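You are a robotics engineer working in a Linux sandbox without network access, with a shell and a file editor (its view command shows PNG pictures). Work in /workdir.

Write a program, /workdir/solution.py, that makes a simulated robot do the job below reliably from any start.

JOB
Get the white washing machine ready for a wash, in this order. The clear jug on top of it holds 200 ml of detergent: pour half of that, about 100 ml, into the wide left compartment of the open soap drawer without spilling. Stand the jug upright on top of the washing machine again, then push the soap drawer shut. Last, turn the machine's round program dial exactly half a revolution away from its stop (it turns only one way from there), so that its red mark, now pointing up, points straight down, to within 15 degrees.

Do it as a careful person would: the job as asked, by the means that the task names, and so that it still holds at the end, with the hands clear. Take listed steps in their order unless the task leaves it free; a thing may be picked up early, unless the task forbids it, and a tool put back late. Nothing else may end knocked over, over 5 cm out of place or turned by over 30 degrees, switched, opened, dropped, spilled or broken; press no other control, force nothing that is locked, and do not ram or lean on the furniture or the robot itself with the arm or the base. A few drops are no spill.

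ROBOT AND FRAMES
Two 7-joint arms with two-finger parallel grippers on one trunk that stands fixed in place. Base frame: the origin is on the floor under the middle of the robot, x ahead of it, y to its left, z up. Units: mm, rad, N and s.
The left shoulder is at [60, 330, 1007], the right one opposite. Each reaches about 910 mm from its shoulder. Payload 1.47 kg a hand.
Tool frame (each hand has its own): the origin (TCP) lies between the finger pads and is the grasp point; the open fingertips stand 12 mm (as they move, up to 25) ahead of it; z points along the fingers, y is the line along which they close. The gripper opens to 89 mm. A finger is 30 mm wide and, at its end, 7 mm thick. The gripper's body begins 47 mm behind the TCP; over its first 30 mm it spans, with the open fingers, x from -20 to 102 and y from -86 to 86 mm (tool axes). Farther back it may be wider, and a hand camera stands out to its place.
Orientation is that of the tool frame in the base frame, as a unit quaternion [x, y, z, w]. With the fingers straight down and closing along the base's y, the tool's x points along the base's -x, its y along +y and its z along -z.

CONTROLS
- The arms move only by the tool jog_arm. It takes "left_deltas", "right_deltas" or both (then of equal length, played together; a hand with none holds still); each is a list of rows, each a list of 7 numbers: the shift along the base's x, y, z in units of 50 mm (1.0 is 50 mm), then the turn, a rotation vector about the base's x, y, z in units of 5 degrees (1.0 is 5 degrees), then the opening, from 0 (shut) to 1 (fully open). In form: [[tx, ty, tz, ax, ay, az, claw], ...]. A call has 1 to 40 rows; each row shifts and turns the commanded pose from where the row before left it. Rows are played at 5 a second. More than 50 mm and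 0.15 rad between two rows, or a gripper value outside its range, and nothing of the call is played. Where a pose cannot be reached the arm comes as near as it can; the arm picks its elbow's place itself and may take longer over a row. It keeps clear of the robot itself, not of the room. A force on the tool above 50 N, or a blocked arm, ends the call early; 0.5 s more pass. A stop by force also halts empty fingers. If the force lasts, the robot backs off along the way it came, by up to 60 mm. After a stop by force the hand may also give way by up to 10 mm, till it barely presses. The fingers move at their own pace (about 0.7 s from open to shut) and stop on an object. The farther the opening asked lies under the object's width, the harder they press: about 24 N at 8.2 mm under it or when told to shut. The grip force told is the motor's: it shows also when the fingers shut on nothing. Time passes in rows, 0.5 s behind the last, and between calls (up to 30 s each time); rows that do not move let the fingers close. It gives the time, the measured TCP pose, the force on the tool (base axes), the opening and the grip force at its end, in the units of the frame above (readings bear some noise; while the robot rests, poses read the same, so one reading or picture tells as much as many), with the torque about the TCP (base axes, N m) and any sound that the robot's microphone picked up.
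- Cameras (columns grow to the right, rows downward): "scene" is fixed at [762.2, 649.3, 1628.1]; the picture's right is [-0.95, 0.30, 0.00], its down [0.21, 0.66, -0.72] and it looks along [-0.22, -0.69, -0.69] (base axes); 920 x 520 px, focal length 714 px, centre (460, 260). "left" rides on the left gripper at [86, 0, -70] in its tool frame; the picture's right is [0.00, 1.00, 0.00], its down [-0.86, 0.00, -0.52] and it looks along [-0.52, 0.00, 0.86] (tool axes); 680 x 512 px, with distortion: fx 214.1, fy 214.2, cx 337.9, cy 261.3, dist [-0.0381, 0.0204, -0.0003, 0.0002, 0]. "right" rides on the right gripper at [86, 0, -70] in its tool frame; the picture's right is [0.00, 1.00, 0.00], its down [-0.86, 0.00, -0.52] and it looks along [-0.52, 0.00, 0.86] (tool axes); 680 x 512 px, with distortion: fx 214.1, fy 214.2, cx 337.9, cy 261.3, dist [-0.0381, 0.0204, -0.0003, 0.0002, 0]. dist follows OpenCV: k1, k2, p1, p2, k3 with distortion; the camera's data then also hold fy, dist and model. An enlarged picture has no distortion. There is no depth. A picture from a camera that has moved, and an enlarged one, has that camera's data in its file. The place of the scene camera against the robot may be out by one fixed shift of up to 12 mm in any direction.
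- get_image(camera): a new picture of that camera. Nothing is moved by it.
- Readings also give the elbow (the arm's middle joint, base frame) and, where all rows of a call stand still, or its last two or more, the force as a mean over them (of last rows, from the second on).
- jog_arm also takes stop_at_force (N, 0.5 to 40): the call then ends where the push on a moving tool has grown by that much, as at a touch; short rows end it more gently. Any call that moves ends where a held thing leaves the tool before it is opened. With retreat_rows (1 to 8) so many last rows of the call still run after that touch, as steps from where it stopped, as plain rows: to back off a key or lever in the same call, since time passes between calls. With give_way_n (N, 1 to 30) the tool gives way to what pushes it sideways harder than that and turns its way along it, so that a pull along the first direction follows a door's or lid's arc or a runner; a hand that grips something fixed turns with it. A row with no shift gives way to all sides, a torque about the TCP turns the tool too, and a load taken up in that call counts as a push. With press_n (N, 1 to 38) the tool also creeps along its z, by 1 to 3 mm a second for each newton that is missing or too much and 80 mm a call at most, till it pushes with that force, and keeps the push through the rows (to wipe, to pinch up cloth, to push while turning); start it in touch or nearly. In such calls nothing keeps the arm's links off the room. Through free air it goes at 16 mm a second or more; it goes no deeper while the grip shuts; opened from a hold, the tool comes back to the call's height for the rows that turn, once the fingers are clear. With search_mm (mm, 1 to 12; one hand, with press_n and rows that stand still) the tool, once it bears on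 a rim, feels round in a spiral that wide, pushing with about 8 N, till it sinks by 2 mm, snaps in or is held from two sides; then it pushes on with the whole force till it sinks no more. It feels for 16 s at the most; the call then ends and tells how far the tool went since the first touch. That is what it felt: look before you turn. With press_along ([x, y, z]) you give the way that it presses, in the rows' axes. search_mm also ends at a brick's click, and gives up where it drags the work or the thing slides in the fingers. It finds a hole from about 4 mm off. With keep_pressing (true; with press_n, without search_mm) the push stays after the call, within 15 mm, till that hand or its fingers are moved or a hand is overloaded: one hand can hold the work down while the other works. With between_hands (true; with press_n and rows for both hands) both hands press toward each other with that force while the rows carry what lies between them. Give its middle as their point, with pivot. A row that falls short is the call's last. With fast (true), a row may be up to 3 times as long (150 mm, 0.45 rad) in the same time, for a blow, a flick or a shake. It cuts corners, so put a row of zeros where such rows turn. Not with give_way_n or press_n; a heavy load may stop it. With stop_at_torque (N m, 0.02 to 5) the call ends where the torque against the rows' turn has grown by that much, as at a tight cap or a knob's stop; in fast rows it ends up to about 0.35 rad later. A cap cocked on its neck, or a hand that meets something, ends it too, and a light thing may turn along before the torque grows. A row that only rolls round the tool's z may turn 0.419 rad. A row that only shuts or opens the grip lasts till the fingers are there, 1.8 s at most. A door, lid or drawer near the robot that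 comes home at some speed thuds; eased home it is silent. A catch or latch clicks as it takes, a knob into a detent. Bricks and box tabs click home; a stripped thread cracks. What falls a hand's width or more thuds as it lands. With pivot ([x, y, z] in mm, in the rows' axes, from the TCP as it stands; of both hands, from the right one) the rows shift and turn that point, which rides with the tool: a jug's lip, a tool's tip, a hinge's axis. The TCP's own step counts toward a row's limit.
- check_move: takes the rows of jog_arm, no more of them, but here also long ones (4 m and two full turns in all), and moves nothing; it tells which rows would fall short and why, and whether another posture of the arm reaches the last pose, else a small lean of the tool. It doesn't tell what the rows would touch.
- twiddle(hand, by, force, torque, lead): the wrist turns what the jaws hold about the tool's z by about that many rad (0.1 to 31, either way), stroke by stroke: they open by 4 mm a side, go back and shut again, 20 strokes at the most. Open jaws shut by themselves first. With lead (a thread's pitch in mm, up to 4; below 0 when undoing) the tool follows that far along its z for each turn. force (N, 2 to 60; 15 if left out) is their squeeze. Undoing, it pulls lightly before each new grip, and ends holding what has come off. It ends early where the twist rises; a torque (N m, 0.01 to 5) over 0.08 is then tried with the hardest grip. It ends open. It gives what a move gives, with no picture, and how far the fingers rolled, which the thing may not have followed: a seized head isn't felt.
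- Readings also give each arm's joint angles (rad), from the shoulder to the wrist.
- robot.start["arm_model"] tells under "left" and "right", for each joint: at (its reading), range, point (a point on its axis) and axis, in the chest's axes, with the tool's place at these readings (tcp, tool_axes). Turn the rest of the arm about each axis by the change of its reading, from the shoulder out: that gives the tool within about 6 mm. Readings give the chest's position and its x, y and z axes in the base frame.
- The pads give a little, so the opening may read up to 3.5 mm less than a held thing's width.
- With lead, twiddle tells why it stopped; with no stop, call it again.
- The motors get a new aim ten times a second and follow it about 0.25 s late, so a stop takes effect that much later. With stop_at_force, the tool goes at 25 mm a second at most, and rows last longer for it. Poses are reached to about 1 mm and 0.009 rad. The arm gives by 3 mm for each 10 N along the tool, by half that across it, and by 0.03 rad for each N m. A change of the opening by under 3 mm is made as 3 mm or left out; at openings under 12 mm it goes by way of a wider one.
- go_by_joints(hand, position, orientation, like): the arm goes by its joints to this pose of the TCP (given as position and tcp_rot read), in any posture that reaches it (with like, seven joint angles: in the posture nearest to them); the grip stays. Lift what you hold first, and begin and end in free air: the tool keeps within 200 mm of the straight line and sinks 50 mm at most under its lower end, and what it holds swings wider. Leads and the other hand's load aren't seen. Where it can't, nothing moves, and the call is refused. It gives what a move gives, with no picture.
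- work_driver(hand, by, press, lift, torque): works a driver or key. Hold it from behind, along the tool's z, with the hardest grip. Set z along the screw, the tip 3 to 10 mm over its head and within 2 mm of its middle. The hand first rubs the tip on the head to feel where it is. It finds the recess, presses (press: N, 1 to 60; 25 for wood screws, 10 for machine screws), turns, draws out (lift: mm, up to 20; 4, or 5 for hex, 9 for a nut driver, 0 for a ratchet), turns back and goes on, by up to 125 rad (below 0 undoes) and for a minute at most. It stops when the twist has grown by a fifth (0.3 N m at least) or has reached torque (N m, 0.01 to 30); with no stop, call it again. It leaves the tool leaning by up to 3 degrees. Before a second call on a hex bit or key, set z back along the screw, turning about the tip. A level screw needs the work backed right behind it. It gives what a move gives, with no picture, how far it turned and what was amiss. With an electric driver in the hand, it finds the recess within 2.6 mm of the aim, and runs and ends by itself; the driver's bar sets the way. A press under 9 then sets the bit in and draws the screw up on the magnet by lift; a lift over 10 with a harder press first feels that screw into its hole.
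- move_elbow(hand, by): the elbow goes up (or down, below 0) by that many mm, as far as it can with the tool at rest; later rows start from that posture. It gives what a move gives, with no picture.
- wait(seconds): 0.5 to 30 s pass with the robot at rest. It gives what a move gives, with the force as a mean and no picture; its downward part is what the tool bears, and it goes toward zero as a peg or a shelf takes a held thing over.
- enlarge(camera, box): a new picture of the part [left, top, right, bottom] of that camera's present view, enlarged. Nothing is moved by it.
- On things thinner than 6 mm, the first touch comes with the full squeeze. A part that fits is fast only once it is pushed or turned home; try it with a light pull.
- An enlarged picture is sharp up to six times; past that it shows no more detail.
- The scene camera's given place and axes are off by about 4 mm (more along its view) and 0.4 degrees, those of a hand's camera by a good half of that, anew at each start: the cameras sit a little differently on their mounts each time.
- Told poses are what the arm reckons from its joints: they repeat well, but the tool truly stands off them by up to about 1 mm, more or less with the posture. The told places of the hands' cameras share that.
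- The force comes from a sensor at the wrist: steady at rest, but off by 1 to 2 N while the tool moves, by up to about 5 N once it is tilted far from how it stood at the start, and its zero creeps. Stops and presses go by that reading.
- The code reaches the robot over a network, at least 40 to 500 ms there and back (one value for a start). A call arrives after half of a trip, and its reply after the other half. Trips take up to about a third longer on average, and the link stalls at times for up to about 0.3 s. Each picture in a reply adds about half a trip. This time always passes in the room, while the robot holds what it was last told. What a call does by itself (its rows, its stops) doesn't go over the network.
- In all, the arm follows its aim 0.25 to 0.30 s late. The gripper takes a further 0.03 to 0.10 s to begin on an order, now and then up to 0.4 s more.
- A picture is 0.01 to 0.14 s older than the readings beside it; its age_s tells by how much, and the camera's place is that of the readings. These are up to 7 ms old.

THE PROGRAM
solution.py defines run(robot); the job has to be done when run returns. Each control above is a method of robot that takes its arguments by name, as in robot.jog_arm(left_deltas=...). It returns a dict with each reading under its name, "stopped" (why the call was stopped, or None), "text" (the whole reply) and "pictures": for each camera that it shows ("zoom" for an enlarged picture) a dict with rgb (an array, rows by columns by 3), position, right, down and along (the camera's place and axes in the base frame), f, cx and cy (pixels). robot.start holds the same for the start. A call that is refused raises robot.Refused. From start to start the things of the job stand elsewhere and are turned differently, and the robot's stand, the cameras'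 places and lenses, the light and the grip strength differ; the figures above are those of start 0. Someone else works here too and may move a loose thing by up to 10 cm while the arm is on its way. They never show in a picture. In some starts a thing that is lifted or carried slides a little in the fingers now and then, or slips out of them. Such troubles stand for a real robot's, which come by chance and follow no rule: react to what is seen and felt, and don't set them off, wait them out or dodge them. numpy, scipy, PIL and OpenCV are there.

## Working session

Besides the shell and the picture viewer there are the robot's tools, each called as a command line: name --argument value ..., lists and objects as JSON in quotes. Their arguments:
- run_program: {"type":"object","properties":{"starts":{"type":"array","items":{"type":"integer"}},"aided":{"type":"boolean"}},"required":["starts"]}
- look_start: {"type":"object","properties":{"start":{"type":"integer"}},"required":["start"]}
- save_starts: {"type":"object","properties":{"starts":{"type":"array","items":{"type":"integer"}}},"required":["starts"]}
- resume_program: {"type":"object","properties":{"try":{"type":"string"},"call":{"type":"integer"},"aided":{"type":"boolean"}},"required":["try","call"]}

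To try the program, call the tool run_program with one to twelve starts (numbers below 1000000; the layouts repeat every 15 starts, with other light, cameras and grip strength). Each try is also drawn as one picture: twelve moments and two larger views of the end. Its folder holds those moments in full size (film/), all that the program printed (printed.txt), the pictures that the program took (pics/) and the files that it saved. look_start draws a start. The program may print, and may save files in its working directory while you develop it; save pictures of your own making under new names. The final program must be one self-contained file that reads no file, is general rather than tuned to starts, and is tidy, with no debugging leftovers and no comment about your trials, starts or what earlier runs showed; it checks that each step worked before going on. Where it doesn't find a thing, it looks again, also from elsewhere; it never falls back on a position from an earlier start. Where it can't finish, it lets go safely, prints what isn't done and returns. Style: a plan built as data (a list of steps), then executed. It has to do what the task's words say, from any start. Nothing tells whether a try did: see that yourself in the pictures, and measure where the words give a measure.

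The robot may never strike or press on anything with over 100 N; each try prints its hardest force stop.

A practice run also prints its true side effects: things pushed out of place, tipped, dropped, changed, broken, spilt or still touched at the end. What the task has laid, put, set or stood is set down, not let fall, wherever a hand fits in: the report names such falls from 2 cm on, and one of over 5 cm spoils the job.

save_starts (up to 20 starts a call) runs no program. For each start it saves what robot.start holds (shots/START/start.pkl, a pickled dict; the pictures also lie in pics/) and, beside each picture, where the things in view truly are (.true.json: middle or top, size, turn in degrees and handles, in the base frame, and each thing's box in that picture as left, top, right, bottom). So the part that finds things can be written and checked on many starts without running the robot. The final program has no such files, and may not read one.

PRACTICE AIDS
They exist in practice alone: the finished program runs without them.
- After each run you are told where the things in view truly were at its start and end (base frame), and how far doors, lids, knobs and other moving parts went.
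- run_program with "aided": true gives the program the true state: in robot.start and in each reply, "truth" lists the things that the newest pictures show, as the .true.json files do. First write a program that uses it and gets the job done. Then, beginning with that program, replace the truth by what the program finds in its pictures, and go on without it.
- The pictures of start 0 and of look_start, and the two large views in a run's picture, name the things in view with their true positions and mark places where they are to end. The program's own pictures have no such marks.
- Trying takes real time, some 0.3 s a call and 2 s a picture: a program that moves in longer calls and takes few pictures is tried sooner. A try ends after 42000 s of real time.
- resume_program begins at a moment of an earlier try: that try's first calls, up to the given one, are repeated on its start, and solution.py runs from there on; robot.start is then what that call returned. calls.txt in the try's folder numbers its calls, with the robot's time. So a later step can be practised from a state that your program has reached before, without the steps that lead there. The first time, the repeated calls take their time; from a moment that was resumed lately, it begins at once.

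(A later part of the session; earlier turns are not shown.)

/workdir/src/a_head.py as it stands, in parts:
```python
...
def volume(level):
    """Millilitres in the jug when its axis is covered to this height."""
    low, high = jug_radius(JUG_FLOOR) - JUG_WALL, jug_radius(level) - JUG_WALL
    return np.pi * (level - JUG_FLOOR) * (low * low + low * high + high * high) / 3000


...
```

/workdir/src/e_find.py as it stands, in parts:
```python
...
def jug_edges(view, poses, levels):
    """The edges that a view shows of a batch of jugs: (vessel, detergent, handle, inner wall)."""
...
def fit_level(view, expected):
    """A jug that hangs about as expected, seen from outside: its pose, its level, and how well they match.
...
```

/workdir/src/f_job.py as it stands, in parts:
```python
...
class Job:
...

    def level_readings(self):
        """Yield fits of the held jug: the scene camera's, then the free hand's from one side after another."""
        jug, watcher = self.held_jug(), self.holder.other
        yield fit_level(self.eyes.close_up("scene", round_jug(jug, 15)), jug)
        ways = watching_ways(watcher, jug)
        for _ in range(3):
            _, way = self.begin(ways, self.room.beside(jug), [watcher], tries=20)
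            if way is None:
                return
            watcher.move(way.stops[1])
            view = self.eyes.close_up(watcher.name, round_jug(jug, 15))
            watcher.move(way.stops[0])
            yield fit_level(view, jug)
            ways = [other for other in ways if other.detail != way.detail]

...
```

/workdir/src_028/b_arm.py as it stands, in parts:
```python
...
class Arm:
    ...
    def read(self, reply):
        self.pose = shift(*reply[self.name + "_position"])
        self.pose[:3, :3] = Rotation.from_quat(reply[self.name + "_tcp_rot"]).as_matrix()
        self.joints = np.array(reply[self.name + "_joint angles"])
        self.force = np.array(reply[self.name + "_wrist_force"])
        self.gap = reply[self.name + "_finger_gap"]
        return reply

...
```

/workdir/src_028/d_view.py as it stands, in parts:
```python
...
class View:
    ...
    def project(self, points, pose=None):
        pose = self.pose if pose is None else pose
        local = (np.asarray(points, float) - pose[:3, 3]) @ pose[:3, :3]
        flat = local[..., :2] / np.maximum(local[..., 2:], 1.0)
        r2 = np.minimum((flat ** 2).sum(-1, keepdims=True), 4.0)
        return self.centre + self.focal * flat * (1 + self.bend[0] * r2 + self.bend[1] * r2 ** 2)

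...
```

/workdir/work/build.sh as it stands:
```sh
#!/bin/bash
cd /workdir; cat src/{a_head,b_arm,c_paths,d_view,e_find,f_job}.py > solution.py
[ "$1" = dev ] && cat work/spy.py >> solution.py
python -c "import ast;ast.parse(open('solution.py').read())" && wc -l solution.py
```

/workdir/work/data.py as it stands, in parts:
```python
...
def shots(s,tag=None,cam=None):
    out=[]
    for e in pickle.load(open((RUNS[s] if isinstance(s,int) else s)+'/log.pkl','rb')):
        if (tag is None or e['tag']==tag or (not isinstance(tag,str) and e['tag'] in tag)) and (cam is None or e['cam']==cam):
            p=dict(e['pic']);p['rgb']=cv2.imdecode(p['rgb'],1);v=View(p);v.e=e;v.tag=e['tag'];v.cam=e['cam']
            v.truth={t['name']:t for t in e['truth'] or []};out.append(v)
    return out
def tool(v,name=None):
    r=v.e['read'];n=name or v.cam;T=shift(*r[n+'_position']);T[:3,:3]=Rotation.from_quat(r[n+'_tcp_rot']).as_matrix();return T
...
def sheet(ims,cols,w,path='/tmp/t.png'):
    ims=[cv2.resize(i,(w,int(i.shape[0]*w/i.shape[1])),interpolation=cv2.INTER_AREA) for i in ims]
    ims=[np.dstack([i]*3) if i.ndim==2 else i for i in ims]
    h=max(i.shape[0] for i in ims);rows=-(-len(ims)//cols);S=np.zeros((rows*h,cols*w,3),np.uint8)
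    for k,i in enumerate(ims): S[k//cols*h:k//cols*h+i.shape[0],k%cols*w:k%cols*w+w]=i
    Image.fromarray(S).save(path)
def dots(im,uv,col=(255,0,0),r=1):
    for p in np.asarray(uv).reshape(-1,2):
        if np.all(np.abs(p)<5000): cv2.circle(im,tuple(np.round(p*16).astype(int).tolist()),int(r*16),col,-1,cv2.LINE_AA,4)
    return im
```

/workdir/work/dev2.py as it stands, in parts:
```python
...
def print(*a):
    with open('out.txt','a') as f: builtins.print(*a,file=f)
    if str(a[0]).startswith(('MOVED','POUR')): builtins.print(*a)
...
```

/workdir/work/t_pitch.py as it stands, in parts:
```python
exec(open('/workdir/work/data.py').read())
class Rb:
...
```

resume_program --try "runs/029_start35" --call 40

```text
start 35: the program ran to its end; ended at 195 s after 70 calls; force stops 0; side effects: jug tipped; jug is still touched; picture: runs/030_start35/film.png
truly, at the start (base frame, mm): water jug middle [645.0, -111.0, 925.0], turned 148.0 degrees; washing machine soap drawer middle [487.0, 35.0, 770.0], slid to 160.0 (shut 0.0, open 200.0); washing machine top top [845.0, -150.0, 850.0], turned -90.0 degrees; washing machine program dial middle [556.0, -145.0, 776.0], turned to 0.0 degrees (shut 0.0, open 315.0); washing machine power button middle [564.0, -300.0, 760.0], slid to -0.0 (shut 0.0, open 2.0)
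truly, at the end (base frame, mm): water jug middle [376.0, 77.0, 903.0], turned 175.0 degrees; washing machine soap drawer middle [487.0, 35.0, 770.0], slid to 160.0 (shut 0.0, open 200.0); washing machine top top [845.0, -150.0, 850.0], turned -90.0 degrees; washing machine program dial middle [556.0, -145.0, 776.0], turned to 0.0 degrees (shut 0.0, open 315.0); towel warmer button middle [732.0, 300.0, 868.0], slid to -0.0 (shut 0.0, open 3.0)
truly, parts that move: washing machine soap drawer slides from 0 (shut) to 200 (open) mm: 160 at the start, 160 to 160 on the way, 160 at the end; washing machine program dial turns from 0 (shut) to 315 (open) degrees: 0 at the start, 0 to 0 on the way, 0 at the end; washing machine power button slides from 0 (shut) to 2 (open) mm: -0 at the start, -0 to -0 on the way, -0 at the end; small spray bottle trigger turns from 0 (shut) to 20 (open) degrees: -0 at the start, -0 to -0 on the way, -0 at the end; washing machine start button slides from 0 (shut) to 2 (open) mm: -0 at the start, -0 to -0 on the way, -0 at the end; towel warmer button slides from 0 (shut) to 3 (open) mm: -0 at the start, -0 to -0 on the way, -0 at the end
```

resume_program --try "runs/029_start59" --call 43

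```text
start 59: the program ran to its end; ended at 216 s after 70 calls; force stops 0; side effects: jug tipped; jug is still touched; picture: runs/031_start59/film.png
truly, at the start (base frame, mm): water jug middle [673.0, 104.0, 925.0], turned 129.0 degrees; washing machine soap drawer middle [437.0, 135.0, 770.0], slid to 160.0 (shut 0.0, open 200.0); washing machine top top [795.0, -50.0, 850.0], turned -90.0 degrees; washing machine program dial middle [506.0, -45.0, 776.0], turned to 0.0 degrees (shut 0.0, open 315.0); towel warmer button middle [682.0, 400.0, 868.0], slid to -0.0 (shut 0.0, open 3.0)
truly, at the end (base frame, mm): water jug middle [326.0, 183.0, 902.0], turned 179.0 degrees; washing machine soap drawer middle [437.0, 135.0, 770.0], slid to 160.0 (shut 0.0, open 200.0); washing machine top top [795.0, -50.0, 850.0], turned -90.0 degrees; washing machine program dial middle [506.0, -45.0, 776.0], turned to 0.0 degrees (shut 0.0, open 315.0); towel warmer button middle [682.0, 400.0, 868.0], slid to -0.0 (shut 0.0, open 3.0)
truly, parts that move: washing machine soap drawer slides from 0 (shut) to 200 (open) mm: 160 at the start, 160 to 160 on the way, 160 at the end; washing machine program dial turns from 0 (shut) to 315 (open) degrees: 0 at the start, 0 to 0 on the way, 0 at the end; towel warmer button slides from 0 (shut) to 3 (open) mm: -0 at the start, -0 to -0 on the way, -0 at the end; small spray bottle trigger turns from 0 (shut) to 20 (open) degrees: -0 at the start, -0 to -0 on the way, -0 at the end; washing machine power button slides from 0 (shut) to 2 (open) mm: -0 at the start, -0 to -0 on the way, -0 at the end; towel warmer lid turns from 0 (shut) to 95 (open) degrees: -0 at the start, -0 to -0 on the way, -0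 at the end; washing machine start button slides from 0 (shut) to 2 (open) mm: -0 at the start, -0 to -0 on the way, -0 at the end
```

```bash
cd /workdir; for d in $(ls -d runs/03*); do echo $d; cat $d/out.txt; done; cp work/final_028.py solution.py
```

```text
runs/030_start35
68 tilt 67.97 t 75.5 [-3.1, -3.09, -3.12, -3.07] ml [4, 5, 2, 7]
78.2 tilt 78.12 t 93.0 [-2.45, -2.32, -2.27, -2.22, -2.23, -2.21, -2.2, -2.22] ml [71, 84, 89, 94, 93, 95, 96, 94]
rolled tilt 78.3 t 100.8 [-2.21, -2.2, -2.19, -2.17] ml [95, 96, 97, 99]
back tilt 78.47 t 108.6 [-2.07, -2.04, -2.07, -2.04] ml [110, 113, 110, 113]
rolled tilt 78.46 t 116.5 [-2.05, -2.04, -2.04, -2.05] ml [112, 113, 113, 112]
back tilt 78.23 t 124.3 [-2.07, -2.06, -2.08, -2.08] ml [110, 111, 109, 109]
long tilt 78.23 t 146.6 [-2.08, -2.1, -2.12, -2.08] ml [109, 106, 104, 109]
79.4 tilt 79.37 t 154.2 [-2.14, -2.13, -2.11, -2.13] ml [102, 103, 105, 103]
rolled tilt 79.72 t 162.2 [-1.94, -1.94, -1.92, -1.92] ml [123, 123, 125, 125]
back tilt 79.6 t 170.1 [-2.0, -2.0, -2.01, -2.01] ml [117, 117, 116, 116]
rolled tilt 79.67 t 178.1 [-1.94, -1.95, -1.91, -1.91] ml [123, 122, 126, 126]
back tilt 79.68 t 185.9 [-1.87, -1.86, -1.87, -1.85] ml [130, 131, 130, 132]
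68 tilt 68.38 t 195.0 [-1.81, -1.81, -1.81, -1.83] ml [136, 136, 136, 134]
runs/031_start59
68 tilt 68.04 t 89.7 [-5.01, -5.01, -5.0, -5.01] ml [-1, -1, 0, -1]
78.2 tilt 78.03 t 108.2 [-4.36, -4.2, -4.19, -4.18, -4.17, -4.18, -4.17, -4.16] ml [66, 82, 83, 84, 85, 84, 85, 86]
rolled tilt 77.9 t 116.5 [-4.05, -4.07, -4.05, -4.05] ml [97, 95, 97, 97]
back tilt 78.07 t 125.0 [-3.97, -3.99, -4.0, -3.99] ml [105, 103, 102, 103]
rolled tilt 77.84 t 133.4 [-3.96, -3.97, -3.99, -4.0] ml [106, 105, 103, 102]
back tilt 78.0 t 141.8 [-3.98, -3.97, -3.97, -3.98] ml [104, 105, 105, 104]
long tilt 78.0 t 164.5 [-4.02, -4.01, -4.0, -4.01] ml [100, 101, 102, 101]
79.4 tilt 79.33 t 172.7 [-4.05, -4.06, -4.07, -4.05] ml [97, 96, 95, 97]
rolled tilt 79.31 t 181.1 [-3.85, -3.81, -3.81, -3.82] ml [118, 122, 122, 121]
back tilt 79.18 t 189.5 [-3.85, -3.87, -3.86, -3.87] ml [118, 116, 117, 116]
rolled tilt 79.23 t 197.9 [-3.81, -3.83, -3.84, -3.85] ml [122, 120, 119, 118]
back tilt 79.14 t 206.3 [-3.68, -3.69, -3.68, -3.71] ml [135, 134, 135, 132]
68 tilt 67.85 t 215.9 [-3.83, -3.83, -3.81, -3.82] ml [120, 120, 122, 121]
```

```bash
cd /workdir; cat > /tmp/q.py <<'E'
exec(open('/workdir/work/data.py').read())
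ims=[]
for r in ('runs/029_start35','runs/029_start52','runs/029_start59'):
    V=[v for v in shots(r,'level_readings') if v.cam!='scene']
    V=[V[0],V[-1]] if not r.endswith('59') else V[-2:]
    for v in V:
        x=v.e['extra'];T=tool(v,x['holder'])@np.linalg.inv(x['grip']);f=fit_level(v,T)
        im=v.rgb.copy();E=jug_edges(v,f.pose[None],np.array([f.level]))
        uv=v.project(E[1][0].reshape(-1,3));lo=(uv.min(0)-[30,90]).astype(int).clip(0);hi=(uv.max(0)+[30,30]).astype(int)
        a=im[lo[1]:hi[1],lo[0]:hi[0]].copy();dots(im,uv,r=0.8);b=im[lo[1]:hi[1],lo[0]:hi[0]].copy()
        cv2.putText(a,f"{r[-2:]} {volume(f.level):.0f}",(5,20),0,0.6,(255,0,0),2);ims+=[a,b]
sheet(ims,4,400)
E
python /tmp/q.py
```

```text
(no output)
```

View /tmp/t.png

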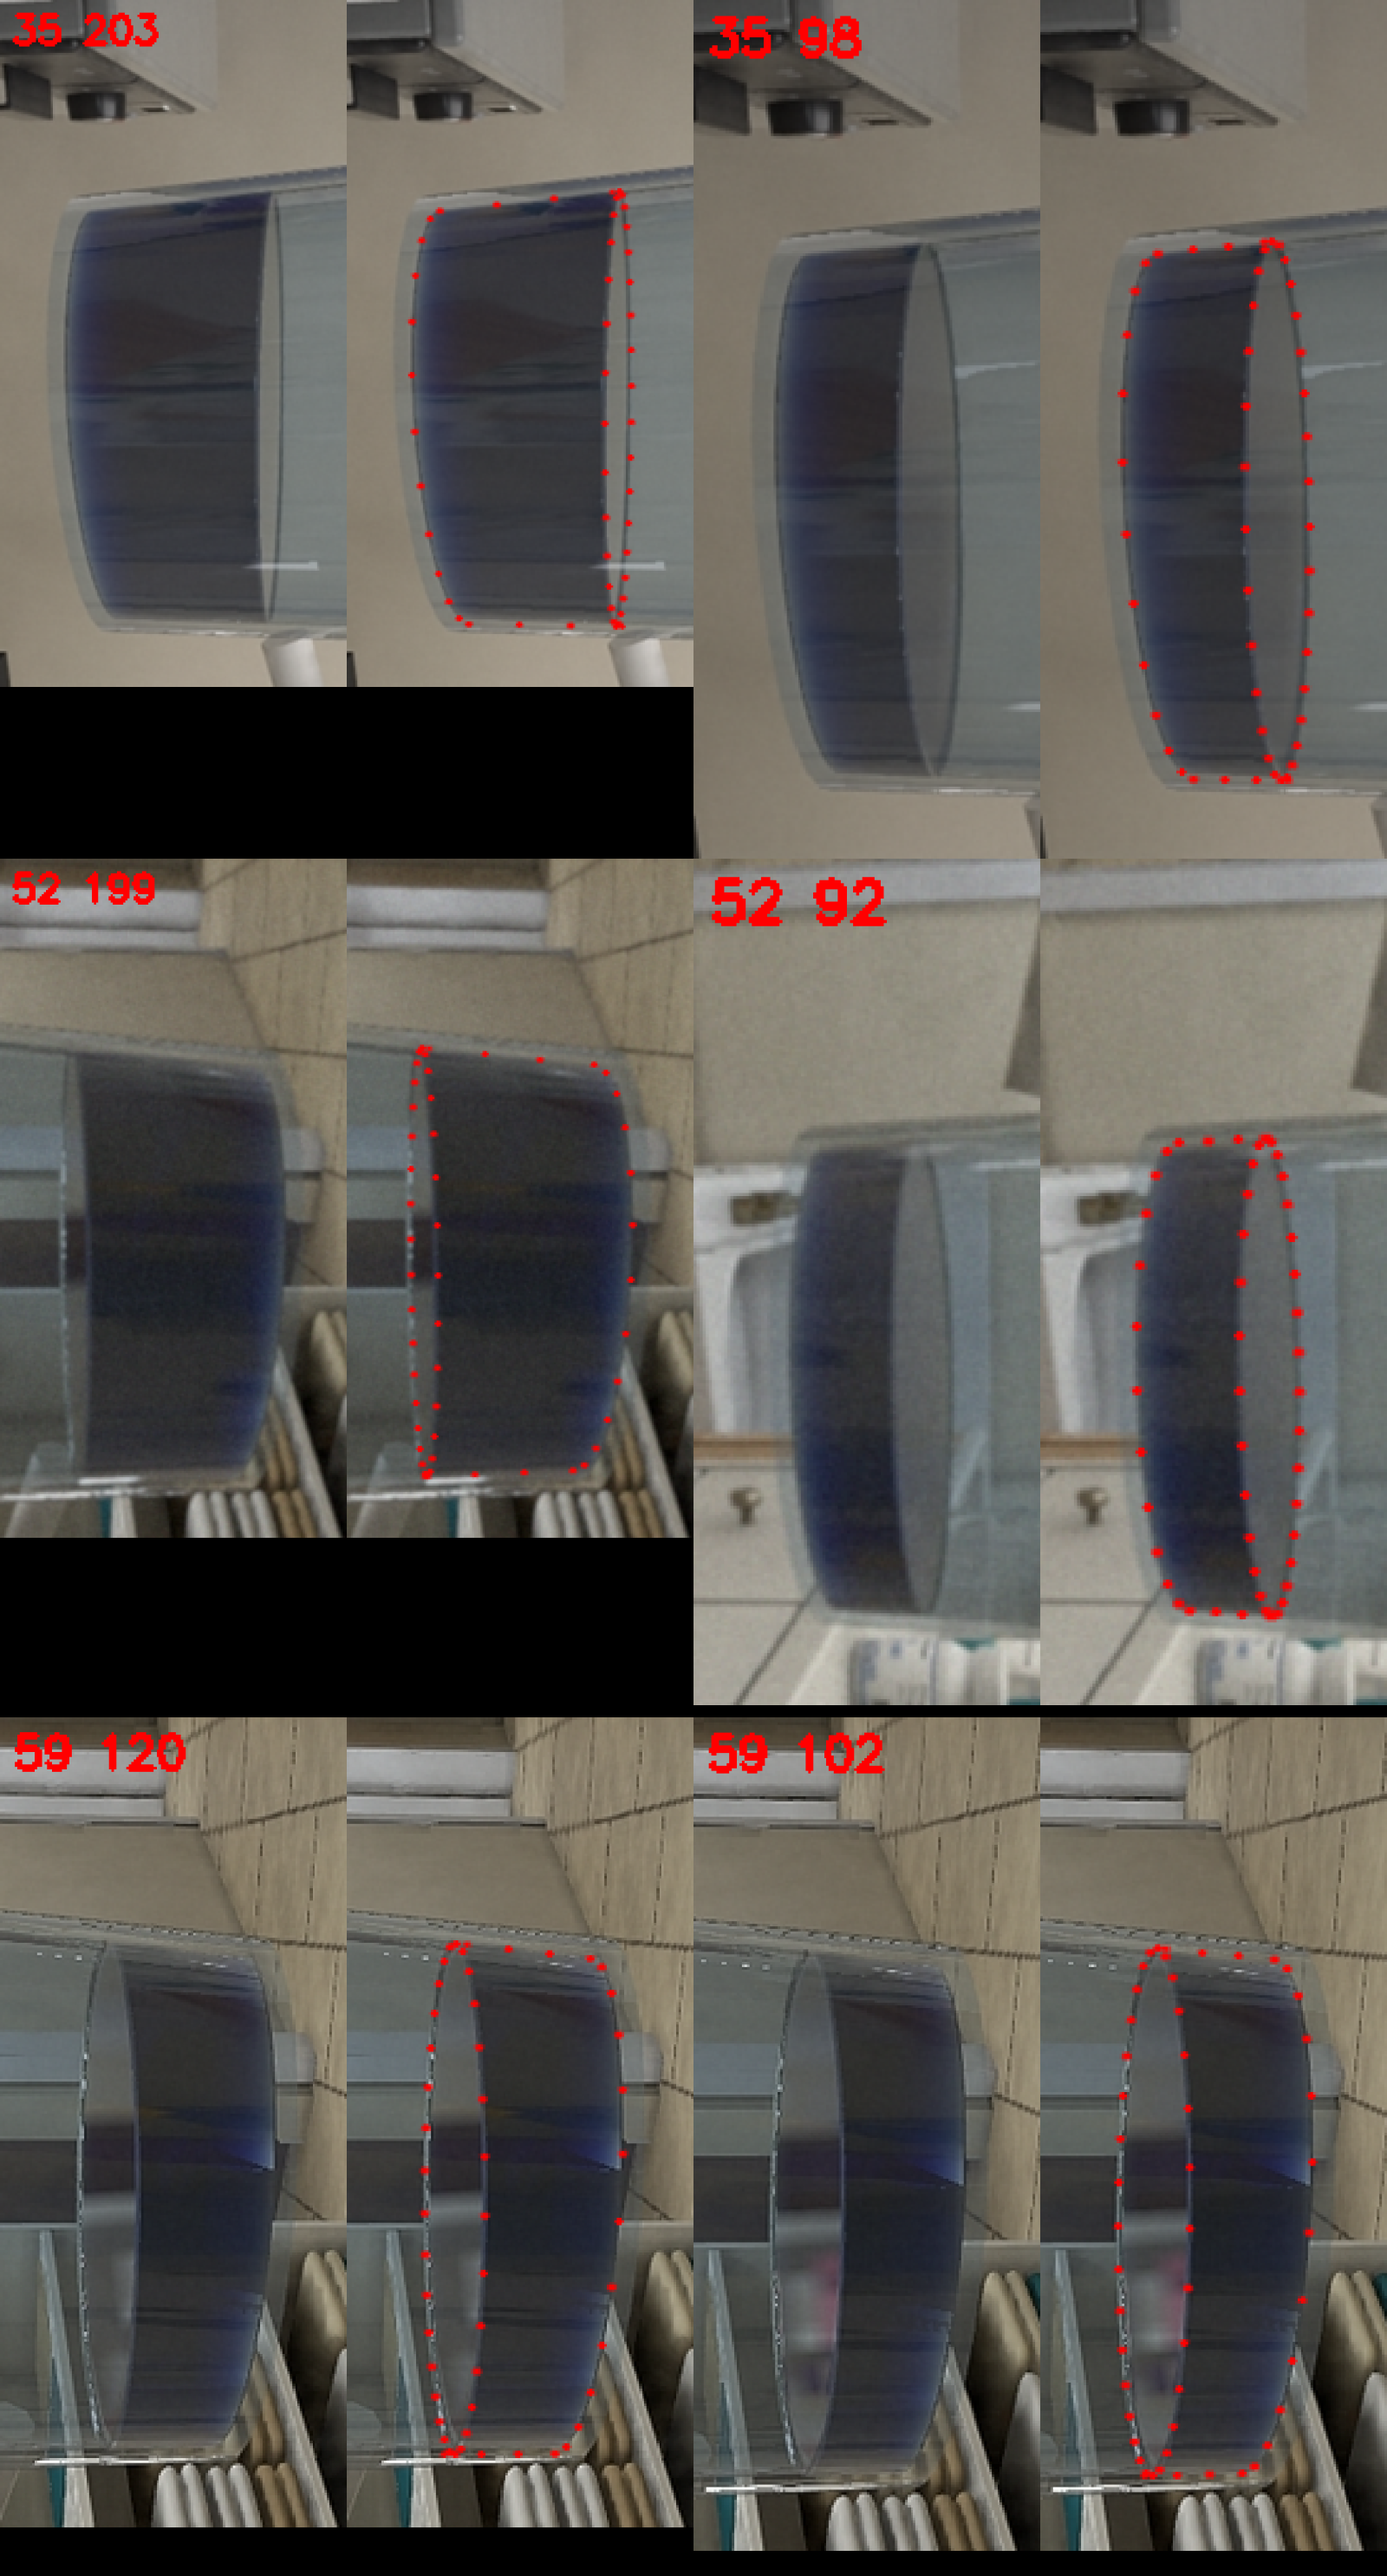

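```bash
cd /workdir; work/build.sh; awk 'length>120' solution.py; python - <<'E'
import ast,re
s=open('solution.py').read();t=ast.parse(s)
names=set()
for n in ast.walk(t):
    if isinstance(n,(ast.FunctionDef,ast.ClassDef)): names.add(n.name)
for n in t.body:
    if isinstance(n,ast.Assign):
        for x in ast.walk(n.targets[0]):
            if isinstance(x,ast.Name): names.add(x.id)
print([n for n in names if len(re.findall(r'\b'+n+r'\b',s))<2])
print(re.findall(r'open\(|pickle|truth',s))
E
python -m pyflakes solution.py 2>&1 | head; cp solution.py work/final_032.py
```

```text
1389 solution.py
[]
[]
python3.13: No module named pyflakes
```

run_program --starts '[72,73,74,75,76,78,79,80,82,83,85,86]'

```text
start 72: the program ran to its end; ended at 305 s after 135 calls; force stops 0; side effects: none; picture: runs/032_start72/film.png
truly, at the start (base frame, mm): water jug middle [762.0, 48.0, 925.0], turned -72.0 degrees; washing machine soap drawer middle [487.0, 85.0, 770.0], slid to 160.0 (shut 0.0, open 200.0); washing machine top top [845.0, -100.0, 850.0], turned -90.0 degrees; washing machine program dial middle [556.0, -95.0, 776.0], turned to 0.0 degrees (shut 0.0, open 315.0); washing machine power button middle [564.0, -250.0, 760.0], slid to -0.0 (shut 0.0, open 2.0)
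truly, at the end (base frame, mm): water jug middle [762.0, 48.0, 925.0], turned -73.0 degrees; washing machine soap drawer middle [647.0, 85.0, 770.0], slid to -0.0 (shut 0.0, open 200.0); washing machine top top [845.0, -100.0, 850.0], turned -90.0 degrees; washing machine program dial middle [556.0, -95.0, 776.0], turned to 179.4 degrees (shut 0.0, open 315.0)
truly, parts that move: washing machine soap drawer slides from 0 (shut) to 200 (open) mm: 160 at the start, -0 to 160 on the way, -0 at the end; washing machine program dial turns from 0 (shut) to 315 (open) degrees: 0 at the start, 0 to 179.4 on the way, 179.4 at the end; washing machine power button slides from 0 (shut) to 2 (open) mm: -0 at the start, -0 to -0 on the way, -0 at the end; small spray bottle trigger turns from 0 (shut) to 20 (open) degrees: -0 at the start, -0 to -0 on the way, -0 at the end; washing machine start button slides from 0 (shut) to 2 (open) mm: -0 at the start, -0 to -0 on the way, -0 at the end; towel warmer button slides from 0 (shut) to 3 (open) mm: -0 at the start, -0 to -0 on the way, -0 at the end; washing machine door turns from 0 (shut) to 130 (open) degrees: 0 at the start, 0 to 0 on the way, 0 at the end
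About 95 ml of 197 ml were poured.
The washing machine is ready.

start 73: the program ran to its end; ended at 350 s after 153 calls; force stops 0; side effects: none; picture: runs/032_start73/film.png
truly, at the start (base frame, mm): water jug middle [687.0, 57.0, 925.0], turned -23.0 degrees; washing machine soap drawer middle [487.0, 86.0, 770.0], slid to 160.0 (shut 0.0, open 200.0); washing machine top top [845.0, -100.0, 850.0], turned -90.0 degrees; washing machine program dial middle [556.0, -95.0, 776.0], turned to 0.0 degrees (shut 0.0, open 315.0); washing machine power button middle [564.0, -250.0, 760.0], slid to -0.0 (shut 0.0, open 2.0); towel warmer button middle [732.0, 350.0, 868.0], slid to -0.0 (shut 0.0, open 3.0); washing machine start button middle [564.0, -355.0, 760.0], slid to -0.0 (shut 0.0, open 2.0)
truly, at the end (base frame, mm): water jug middle [668.0, 45.0, 925.0], turned -91.0 degrees; washing machine soap drawer middle [647.0, 86.0, 770.0], slid to -0.0 (shut 0.0, open 200.0); washing machine top top [845.0, -100.0, 850.0], turned -90.0 degrees; washing machine program dial middle [556.0, -95.0, 776.0], turned to 179.7 degrees (shut 0.0, open 315.0)
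truly, parts that move: washing machine soap drawer slides from 0 (shut) to 200 (open) mm: 160 at the start, -0 to 160 on the way, -0 at the end; washing machine program dial turns from 0 (shut) to 315 (open) degrees: 0 at the start, 0 to 179.7 on the way, 179.7 at the end; washing machine power button slides from 0 (shut) to 2 (open) mm: -0 at the start, -0 to -0 on the way, -0 at the end; towel warmer button slides from 0 (shut) to 3 (open) mm: -0 at the start, -0 to -0 on the way, -0 at the end; washing machine start button slides from 0 (shut) to 2 (open) mm: -0 at the start, -0 to -0 on the way, -0 at the end; small spray bottle trigger turns from 0 (shut) to 20 (open) degrees: -0 at the start, -0 to -0 on the way, -0 at the end; towel warmer lid turns from 0 (shut) to 95 (open) degrees: -0 at the start, -0 to -0 on the way, -0 at the end; washing machine door turns from 0 (shut) to 130 (open) degrees: 0 at the start, 0 to 0 on the way, 0 at the end
About 98 ml of 203 ml were poured.
The washing machine is ready.

start 74: the program ran to its end; ended at 311 s after 141 calls; force stops 0; side effects: none; picture: runs/032_start74/film.png
truly, at the start (base frame, mm): water jug middle [673.0, 104.0, 925.0], turned 129.0 degrees; washing machine soap drawer middle [437.0, 135.0, 770.0], slid to 160.0 (shut 0.0, open 200.0); washing machine top top [795.0, -50.0, 850.0], turned -90.0 degrees; washing machine program dial middle [506.0, -45.0, 776.0], turned to 0.0 degrees (shut 0.0, open 315.0); towel warmer button middle [682.0, 400.0, 868.0], slid to -0.0 (shut 0.0, open 3.0); washing machine power button middle [514.0, -200.0, 760.0], slid to -0.0 (shut 0.0, open 2.0)
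truly, at the end (base frame, mm): water jug middle [670.0, 104.0, 925.0], turned 129.0 degrees; washing machine soap drawer middle [597.0, 135.0, 770.0], slid to -0.0 (shut 0.0, open 200.0); washing machine top top [795.0, -50.0, 850.0], turned -90.0 degrees; washing machine program dial middle [506.0, -45.0, 776.0], turned to 179.7 degrees (shut 0.0, open 315.0)
truly, parts that move: washing machine soap drawer slides from 0 (shut) to 200 (open) mm: 160 at the start, -0 to 160 on the way, -0 at the end; washing machine program dial turns from 0 (shut) to 315 (open) degrees: 0 at the start, 0 to 179.7 on the way, 179.7 at the end; towel warmer button slides from 0 (shut) to 3 (open) mm: -0 at the start, -0 to -0 on the way, -0 at the end; washing machine power button slides from 0 (shut) to 2 (open) mm: -0 at the start, -0 to -0 on the way, -0 at the end; small spray bottle trigger turns from 0 (shut) to 20 (open) degrees: -0 at the start, -0 to -0 on the way, -0 at the end; towel warmer lid turns from 0 (shut) to 95 (open) degrees: -0 at the start, -0 to -0 on the way, -0 at the end; washing machine start button slides from 0 (shut) to 2 (open) mm: -0 at the start, -0 to -0 on the way, -0 at the end; washing machine door turns from 0 (shut) to 130 (open) degrees: 0 at the start, 0 to 0 on the way, 0 at the end
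About 102 ml of 198 ml were poured.
The washing machine is ready.

start 75: the program ran to its end; ended at 292 s after 130 calls; force stops 0; side effects: none; picture: runs/032_start75/film.png
truly, at the start (base frame, mm): water jug middle [816.0, 8.0, 925.0], turned -177.0 degrees; washing machine soap drawer middle [537.0, 35.0, 770.0], slid to 160.0 (shut 0.0, open 200.0); washing machine top top [895.0, -150.0, 850.0], turned -90.0 degrees; washing machine program dial middle [606.0, -145.0, 776.0], turned to 0.0 degrees (shut 0.0, open 315.0)
truly, at the end (base frame, mm): water jug middle [810.0, 10.0, 925.0], turned -177.0 degrees; washing machine soap drawer middle [697.0, 35.0, 770.0], slid to -0.0 (shut 0.0, open 200.0); washing machine top top [895.0, -150.0, 850.0], turned -90.0 degrees; washing machine program dial middle [606.0, -145.0, 776.0], turned to 179.7 degrees (shut 0.0, open 315.0)
truly, parts that move: washing machine soap drawer slides from 0 (shut) to 200 (open) mm: 160 at the start, -0 to 160 on the way, -0 at the end; washing machine program dial turns from 0 (shut) to 315 (open) degrees: 0 at the start, 0 to 179.7 on the way, 179.7 at the end; small spray bottle trigger turns from 0 (shut) to 20 (open) degrees: -0 at the start, -0 to -0 on the way, -0 at the end; washing machine power button slides from 0 (shut) to 2 (open) mm: -0 at the start, -0 to -0 on the way, -0 at the end; towel warmer button slides from 0 (shut) to 3 (open) mm: -0 at the start, -0 to -0 on the way, -0 at the end; washing machine start button slides from 0 (shut) to 2 (open) mm: -0 at the start, -0 to -0 on the way, -0 at the end; towel warmer lid turns from 0 (shut) to 95 (open) degrees: -0 at the start, -0 to -0 on the way, -0 at the end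; washing machine door turns from 0 (shut) to 130 (open) degrees: 0 at the start, 0 to 0 on the way, 0 at the end
About 98 ml of 204 ml were poured.
The washing machine is ready.

start 76: the program ran to its end; ended at 375 s after 140 calls; force stops 0; side effects: none; picture: runs/032_start76/film.png
truly, at the start (base frame, mm): water jug middle [735.0, 48.0, 925.0], turned 133.0 degrees; washing machine soap drawer middle [537.0, 85.0, 770.0], slid to 160.0 (shut 0.0, open 200.0); washing machine top top [895.0, -100.0, 850.0], turned -90.0 degrees; washing machine program dial middle [606.0, -95.0, 776.0], turned to 0.0 degrees (shut 0.0, open 315.0)
truly, at the end (base frame, mm): water jug middle [734.0, 48.0, 925.0], turned 133.0 degrees; washing machine soap drawer middle [697.0, 85.0, 770.0], slid to -0.0 (shut 0.0, open 200.0); washing machine top top [895.0, -100.0, 850.0], turned -90.0 degrees; washing machine program dial middle [606.0, -95.0, 776.0], turned to 179.5 degrees (shut 0.0, open 315.0)
truly, parts that move: washing machine soap drawer slides from 0 (shut) to 200 (open) mm: 160 at the start, -0 to 160 on the way, -0 at the end; washing machine program dial turns from 0 (shut) to 315 (open) degrees: 0 at the start, 0 to 179.5 on the way, 179.5 at the end; small spray bottle trigger turns from 0 (shut) to 20 (open) degrees: -0 at the start, -0 to -0 on the way, -0 at the end; towel warmer button slides from 0 (shut) to 3 (open) mm: -0 at the start, -0 to -0 on the way, -0 at the end; washing machine power button slides from 0 (shut) to 2 (open) mm: -0 at the start, -0 to -0 on the way, -0 at the end; towel warmer lid turns from 0 (shut) to 95 (open) degrees: -0 at the start, -0 to -0 on the way, -0 at the end; washing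 machine start button slides from 0 (shut) to 2 (open) mm: -0 at the start, -0 to -0 on the way, -0 at the end; washing machine door turns from 0 (shut) to 130 (open) degrees: 0 at the start, 0 to 0 on the way, 0 at the end
About 101 ml of 193 ml were poured.
The washing machine is ready.

start 78: the program ran to its end; ended at 398 s after 157 calls; force stops 0; side effects: none; picture: runs/032_start78/film.png
truly, at the start (base frame, mm): water jug middle [708.0, -63.0, 925.0], turned 4.0 degrees; washing machine soap drawer middle [537.0, 85.0, 770.0], slid to 160.0 (shut 0.0, open 200.0); washing machine top top [895.0, -100.0, 850.0], turned -90.0 degrees; washing machine program dial middle [606.0, -95.0, 776.0], turned to 0.0 degrees (shut 0.0, open 315.0)
truly, at the end (base frame, mm): water jug middle [697.0, -42.0, 925.0], turned 96.0 degrees; washing machine soap drawer middle [697.0, 85.0, 770.0], slid to -0.0 (shut 0.0, open 200.0); washing machine top top [895.0, -100.0, 850.0], turned -90.0 degrees; washing machine program dial middle [606.0, -95.0, 776.0], turned to 180.0 degrees (shut 0.0, open 315.0)
truly, parts that move: washing machine soap drawer slides from 0 (shut) to 200 (open) mm: 160 at the start, -0 to 160 on the way, -0 at the end; washing machine program dial turns from 0 (shut) to 315 (open) degrees: 0 at the start, 0 to 180 on the way, 180 at the end; washing machine power button slides from 0 (shut) to 2 (open) mm: -0 at the start, -0 to -0 on the way, -0 at the end; small spray bottle trigger turns from 0 (shut) to 20 (open) degrees: -0 at the start, -0 to -0 on the way, -0 at the end; washing machine start button slides from 0 (shut) to 2 (open) mm: -0 at the start, -0 to -0 on the way, -0 at the end; towel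 warmer button slides from 0 (shut) to 3 (open) mm: -0 at the start, -0 to -0 on the way, -0 at the end; towel warmer lid turns from 0 (shut) to 95 (open) degrees: -0 at the start, -0 to -0 on the way, -0 at the end; washing machine door turns from 0 (shut) to 130 (open) degrees: 0 at the start, 0 to 0 on the way, 0 at the end
About 94 ml of 203 ml were poured.
The washing machine is ready.

start 79: the program ran to its end; ended at 330 s after 140 calls; force stops 0; side effects: none; picture: runs/032_start79/film.png
truly, at the start (base frame, mm): water jug middle [626.0, -30.0, 925.0], turned 42.0 degrees; washing machine soap drawer middle [437.0, 35.0, 770.0], slid to 160.0 (shut 0.0, open 200.0); washing machine top top [795.0, -150.0, 850.0], turned -90.0 degrees; washing machine program dial middle [506.0, -145.0, 776.0], turned to 0.0 degrees (shut 0.0, open 315.0); towel warmer button middle [682.0, 300.0, 868.0], slid to -0.0 (shut 0.0, open 3.0)
truly, at the end (base frame, mm): water jug middle [627.0, -28.0, 925.0], turned 42.0 degrees; washing machine soap drawer middle [597.0, 35.0, 770.0], slid to -0.0 (shut 0.0, open 200.0); washing machine top top [795.0, -150.0, 850.0], turned -90.0 degrees; washing machine program dial middle [506.0, -145.0, 776.0], turned to 179.4 degrees (shut 0.0, open 315.0)
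truly, parts that move: washing machine soap drawer slides from 0 (shut) to 200 (open) mm: 160 at the start, -0 to 160 on the way, -0 at the end; washing machine program dial turns from 0 (shut) to 315 (open) degrees: 0 at the start, 0 to 179.4 on the way, 179.4 at the end; towel warmer button slides from 0 (shut) to 3 (open) mm: -0 at the start, -0 to -0 on the way, -0 at the end; small spray bottle trigger turns from 0 (shut) to 20 (open) degrees: -0 at the start, -0 to -0 on the way, -0 at the end; towel warmer lid turns from 0 (shut) to 95 (open) degrees: -0 at the start, -0 to -0 on the way, -0 at the end; washing machine power button slides from 0 (shut) to 2 (open) mm: -0 at the start, -0 to -0 on the way, -0 at the end; washing machine start button slides from 0 (shut) to 2 (open) mm: -0 at the start, -0 to -0 on the way, -0 at the end; washing machine door turns from 0 (shut) to 130 (open) degrees: 0 at the start, 0 to 0 on the way, 0 at the end
About 94 ml of 200 ml were poured.
The washing machine is ready.

start 80: the program ran to its end; ended at 273 s after 125 calls; force stops 0; side effects: none; picture: runs/032_start80/film.png
truly, at the start (base frame, mm): water jug middle [645.0, -111.0, 925.0], turned 148.0 degrees; washing machine soap drawer middle [487.0, 35.0, 770.0], slid to 160.0 (shut 0.0, open 200.0); washing machine top top [845.0, -150.0, 850.0], turned -90.0 degrees; washing machine program dial middle [556.0, -145.0, 776.0], turned to 0.0 degrees (shut 0.0, open 315.0); washing machine power button middle [564.0, -300.0, 760.0], slid to -0.0 (shut 0.0, open 2.0); washing machine start button middle [564.0, -405.0, 760.0], slid to -0.0 (shut 0.0, open 2.0); sponge middle [800.0, -200.0, 866.0]
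truly, at the end (base frame, mm): water jug middle [646.0, -111.0, 925.0], turned 148.0 degrees; washing machine soap drawer middle [647.0, 35.0, 770.0], slid to -0.0 (shut 0.0, open 200.0); washing machine top top [845.0, -150.0, 850.0], turned -90.0 degrees; washing machine program dial middle [556.0, -145.0, 776.0], turned to 179.3 degrees (shut 0.0, open 315.0)
truly, parts that move: washing machine soap drawer slides from 0 (shut) to 200 (open) mm: 160 at the start, -0 to 160 on the way, -0 at the end; washing machine program dial turns from 0 (shut) to 315 (open) degrees: 0 at the start, 0 to 179.3 on the way, 179.3 at the end; washing machine power button slides from 0 (shut) to 2 (open) mm: -0 at the start, -0 to -0 on the way, -0 at the end; washing machine start button slides from 0 (shut) to 2 (open) mm: -0 at the start, -0 to -0 on the way, -0 at the end; small spray bottle trigger turns from 0 (shut) to 20 (open) degrees: -0 at the start, -0 to -0 on the way, -0 at the end; towel warmer button slides from 0 (shut) to 3 (open) mm: -0 at the start, -0 to -0 on the way, -0 at the end; washing machine door turns from 0 (shut) to 130 (open) degrees: 0 at the start, 0 to 0 on the way, 0 at the end
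About 100 ml of 203 ml were poured.
The washing machine is ready.

start 82: the program ran to its end; ended at 259 s after 125 calls; force stops 0; side effects: none; picture: runs/032_start82/film.png
truly, at the start (base frame, mm): water jug middle [637.0, 29.0, 925.0], turned 139.0 degrees; washing machine soap drawer middle [487.0, 85.0, 770.0], slid to 160.0 (shut 0.0, open 200.0); washing machine top top [845.0, -100.0, 850.0], turned -90.0 degrees; washing machine program dial middle [556.0, -95.0, 776.0], turned to 0.0 degrees (shut 0.0, open 315.0); washing machine power button middle [564.0, -250.0, 760.0], slid to -0.0 (shut 0.0, open 2.0)
truly, at the end (base frame, mm): water jug middle [636.0, 31.0, 925.0], turned 139.0 degrees; washing machine soap drawer middle [647.0, 85.0, 770.0], slid to -0.0 (shut 0.0, open 200.0); washing machine top top [845.0, -100.0, 850.0], turned -90.0 degrees; washing machine program dial middle [556.0, -95.0, 776.0], turned to 179.4 degrees (shut 0.0, open 315.0)
truly, parts that move: washing machine soap drawer slides from 0 (shut) to 200 (open) mm: 160 at the start, -0 to 160 on the way, -0 at the end; washing machine program dial turns from 0 (shut) to 315 (open) degrees: 0 at the start, 0 to 179.4 on the way, 179.4 at the end; washing machine power button slides from 0 (shut) to 2 (open) mm: -0 at the start, -0 to -0 on the way, -0 at the end; small spray bottle trigger turns from 0 (shut) to 20 (open) degrees: -0 at the start, -0 to -0 on the way, -0 at the end; towel warmer button slides from 0 (shut) to 3 (open) mm: -0 at the start, -0 to -0 on the way, -0 at the end; washing machine start button slides from 0 (shut) to 2 (open) mm: -0 at the start, -0 to -0 on the way, -0 at the end; washing machine door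 turns from 0 (shut) to 130 (open) degrees: 0 at the start, 0 to 0 on the way, 0 at the end
About 95 ml of 199 ml were poured.
The washing machine is ready.

start 83: the program ran to its end; ended at 312 s after 130 calls; force stops 0; side effects: none; picture: runs/032_start83/film.png
truly, at the start (base frame, mm): water jug middle [783.0, 21.0, 925.0], turned -86.0 degrees; washing machine soap drawer middle [487.0, 85.0, 770.0], slid to 160.0 (shut 0.0, open 200.0); washing machine top top [845.0, -100.0, 850.0], turned -90.0 degrees; washing machine program dial middle [556.0, -95.0, 776.0], turned to 0.0 degrees (shut 0.0, open 315.0)
truly, at the end (base frame, mm): water jug middle [776.0, 20.0, 925.0], turned -86.0 degrees; washing machine soap drawer middle [647.0, 85.0, 770.0], slid to -0.0 (shut 0.0, open 200.0); washing machine top top [845.0, -100.0, 850.0], turned -90.0 degrees; washing machine program dial middle [556.0, -95.0, 776.0], turned to 180.4 degrees (shut 0.0, open 315.0)
truly, parts that move: washing machine soap drawer slides from 0 (shut) to 200 (open) mm: 160 at the start, -0 to 160 on the way, -0 at the end; washing machine program dial turns from 0 (shut) to 315 (open) degrees: 0 at the start, 0 to 180.4 on the way, 180.4 at the end; small spray bottle trigger turns from 0 (shut) to 20 (open) degrees: -0 at the start, -0 to -0 on the way, -0 at the end; washing machine power button slides from 0 (shut) to 2 (open) mm: -0 at the start, -0 to -0 on the way, -0 at the end; washing machine start button slides from 0 (shut) to 2 (open) mm: -0 at the start, -0 to -0 on the way, -0 at the end; towel warmer button slides from 0 (shut) to 3 (open) mm: -0 at the start, -0 to -0 on the way, -0 at the end; washing machine door turns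 from 0 (shut) to 130 (open) degrees: 0 at the start, 0 to 0 on the way, 0 at the end
About 95 ml of 200 ml were poured.
The washing machine is ready.

start 85: the program ran to its end; ended at 319 s after 140 calls; force stops 0; side effects: none; picture: runs/032_start85/film.png
truly, at the start (base frame, mm): water jug middle [813.0, -48.0, 925.0], turned 82.0 degrees; washing machine soap drawer middle [537.0, 36.0, 770.0], slid to 160.0 (shut 0.0, open 200.0); washing machine top top [895.0, -150.0, 850.0], turned -90.0 degrees; washing machine program dial middle [606.0, -145.0, 776.0], turned to 0.0 degrees (shut 0.0, open 315.0)
truly, at the end (base frame, mm): water jug middle [814.0, -46.0, 925.0], turned 82.0 degrees; washing machine soap drawer middle [697.0, 36.0, 770.0], slid to -0.0 (shut 0.0, open 200.0); washing machine top top [895.0, -150.0, 850.0], turned -90.0 degrees; washing machine program dial middle [606.0, -145.0, 776.0], turned to 179.5 degrees (shut 0.0, open 315.0)
truly, parts that move: washing machine soap drawer slides from 0 (shut) to 200 (open) mm: 160 at the start, -0 to 160 on the way, -0 at the end; washing machine program dial turns from 0 (shut) to 315 (open) degrees: 0 at the start, 0 to 179.5 on the way, 179.5 at the end; small spray bottle trigger turns from 0 (shut) to 20 (open) degrees: -0 at the start, -0 to -0 on the way, -0 at the end; towel warmer button slides from 0 (shut) to 3 (open) mm: -0 at the start, -0 to -0 on the way, -0 at the end; towel warmer lid turns from 0 (shut) to 95 (open) degrees: -0 at the start, -0 to -0 on the way, -0 at the end; washing machine power button slides from 0 (shut) to 2 (open) mm: -0 at the start, -0 to -0 on the way, -0 at the end; washing machine start button slides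 from 0 (shut) to 2 (open) mm: -0 at the start, -0 to -0 on the way, -0 at the end; washing machine door turns from 0 (shut) to 130 (open) degrees: 0 at the start, 0 to 0 on the way, 0 at the end
About 101 ml of 200 ml were poured.
The washing machine is ready.

start 86: the program ran to its end; ended at 282 s after 125 calls; force stops 0; side effects: none; picture: runs/032_start86/film.png
truly, at the start (base frame, mm): water jug middle [733.0, 54.0, 925.0], turned 85.0 degrees; washing machine soap drawer middle [487.0, 136.0, 770.0], slid to 160.0 (shut 0.0, open 200.0); washing machine top top [845.0, -50.0, 850.0], turned -90.0 degrees; washing machine program dial middle [556.0, -45.0, 776.0], turned to 0.0 degrees (shut 0.0, open 315.0); washing machine power button middle [564.0, -200.0, 760.0], slid to -0.0 (shut 0.0, open 2.0)
truly, at the end (base frame, mm): water jug middle [733.0, 54.0, 925.0], turned 85.0 degrees; washing machine soap drawer middle [647.0, 136.0, 770.0], slid to -0.0 (shut 0.0, open 200.0); washing machine top top [845.0, -50.0, 850.0], turned -90.0 degrees; washing machine program dial middle [556.0, -45.0, 776.0], turned to 179.5 degrees (shut 0.0, open 315.0)
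truly, parts that move: washing machine soap drawer slides from 0 (shut) to 200 (open) mm: 160 at the start, -0 to 160 on the way, -0 at the end; washing machine program dial turns from 0 (shut) to 315 (open) degrees: 0 at the start, 0 to 179.5 on the way, 179.5 at the end; washing machine power button slides from 0 (shut) to 2 (open) mm: -0 at the start, -0 to -0 on the way, -0 at the end; small spray bottle trigger turns from 0 (shut) to 20 (open) degrees: -0 at the start, -0 to -0 on the way, -0 at the end; towel warmer button slides from 0 (shut) to 3 (open) mm: -0 at the start, -0 to -0 on the way, -0 at the end; towel warmer lid turns from 0 (shut) to 95 (open) degrees: -0 at the start, -0 to -0 on the way, -0 at the end; washing machine start button slides from 0 (shut) to 2 (open) mm: -0 at the start, -0 to -0 on the way, -0 at the end; washing machine door turns from 0 (shut) to 130 (open) degrees: 0 at the start, 0 to 0 on the way, 0 at the end
About 97 ml of 202 ml were poured.
The washing machine is ready.
```

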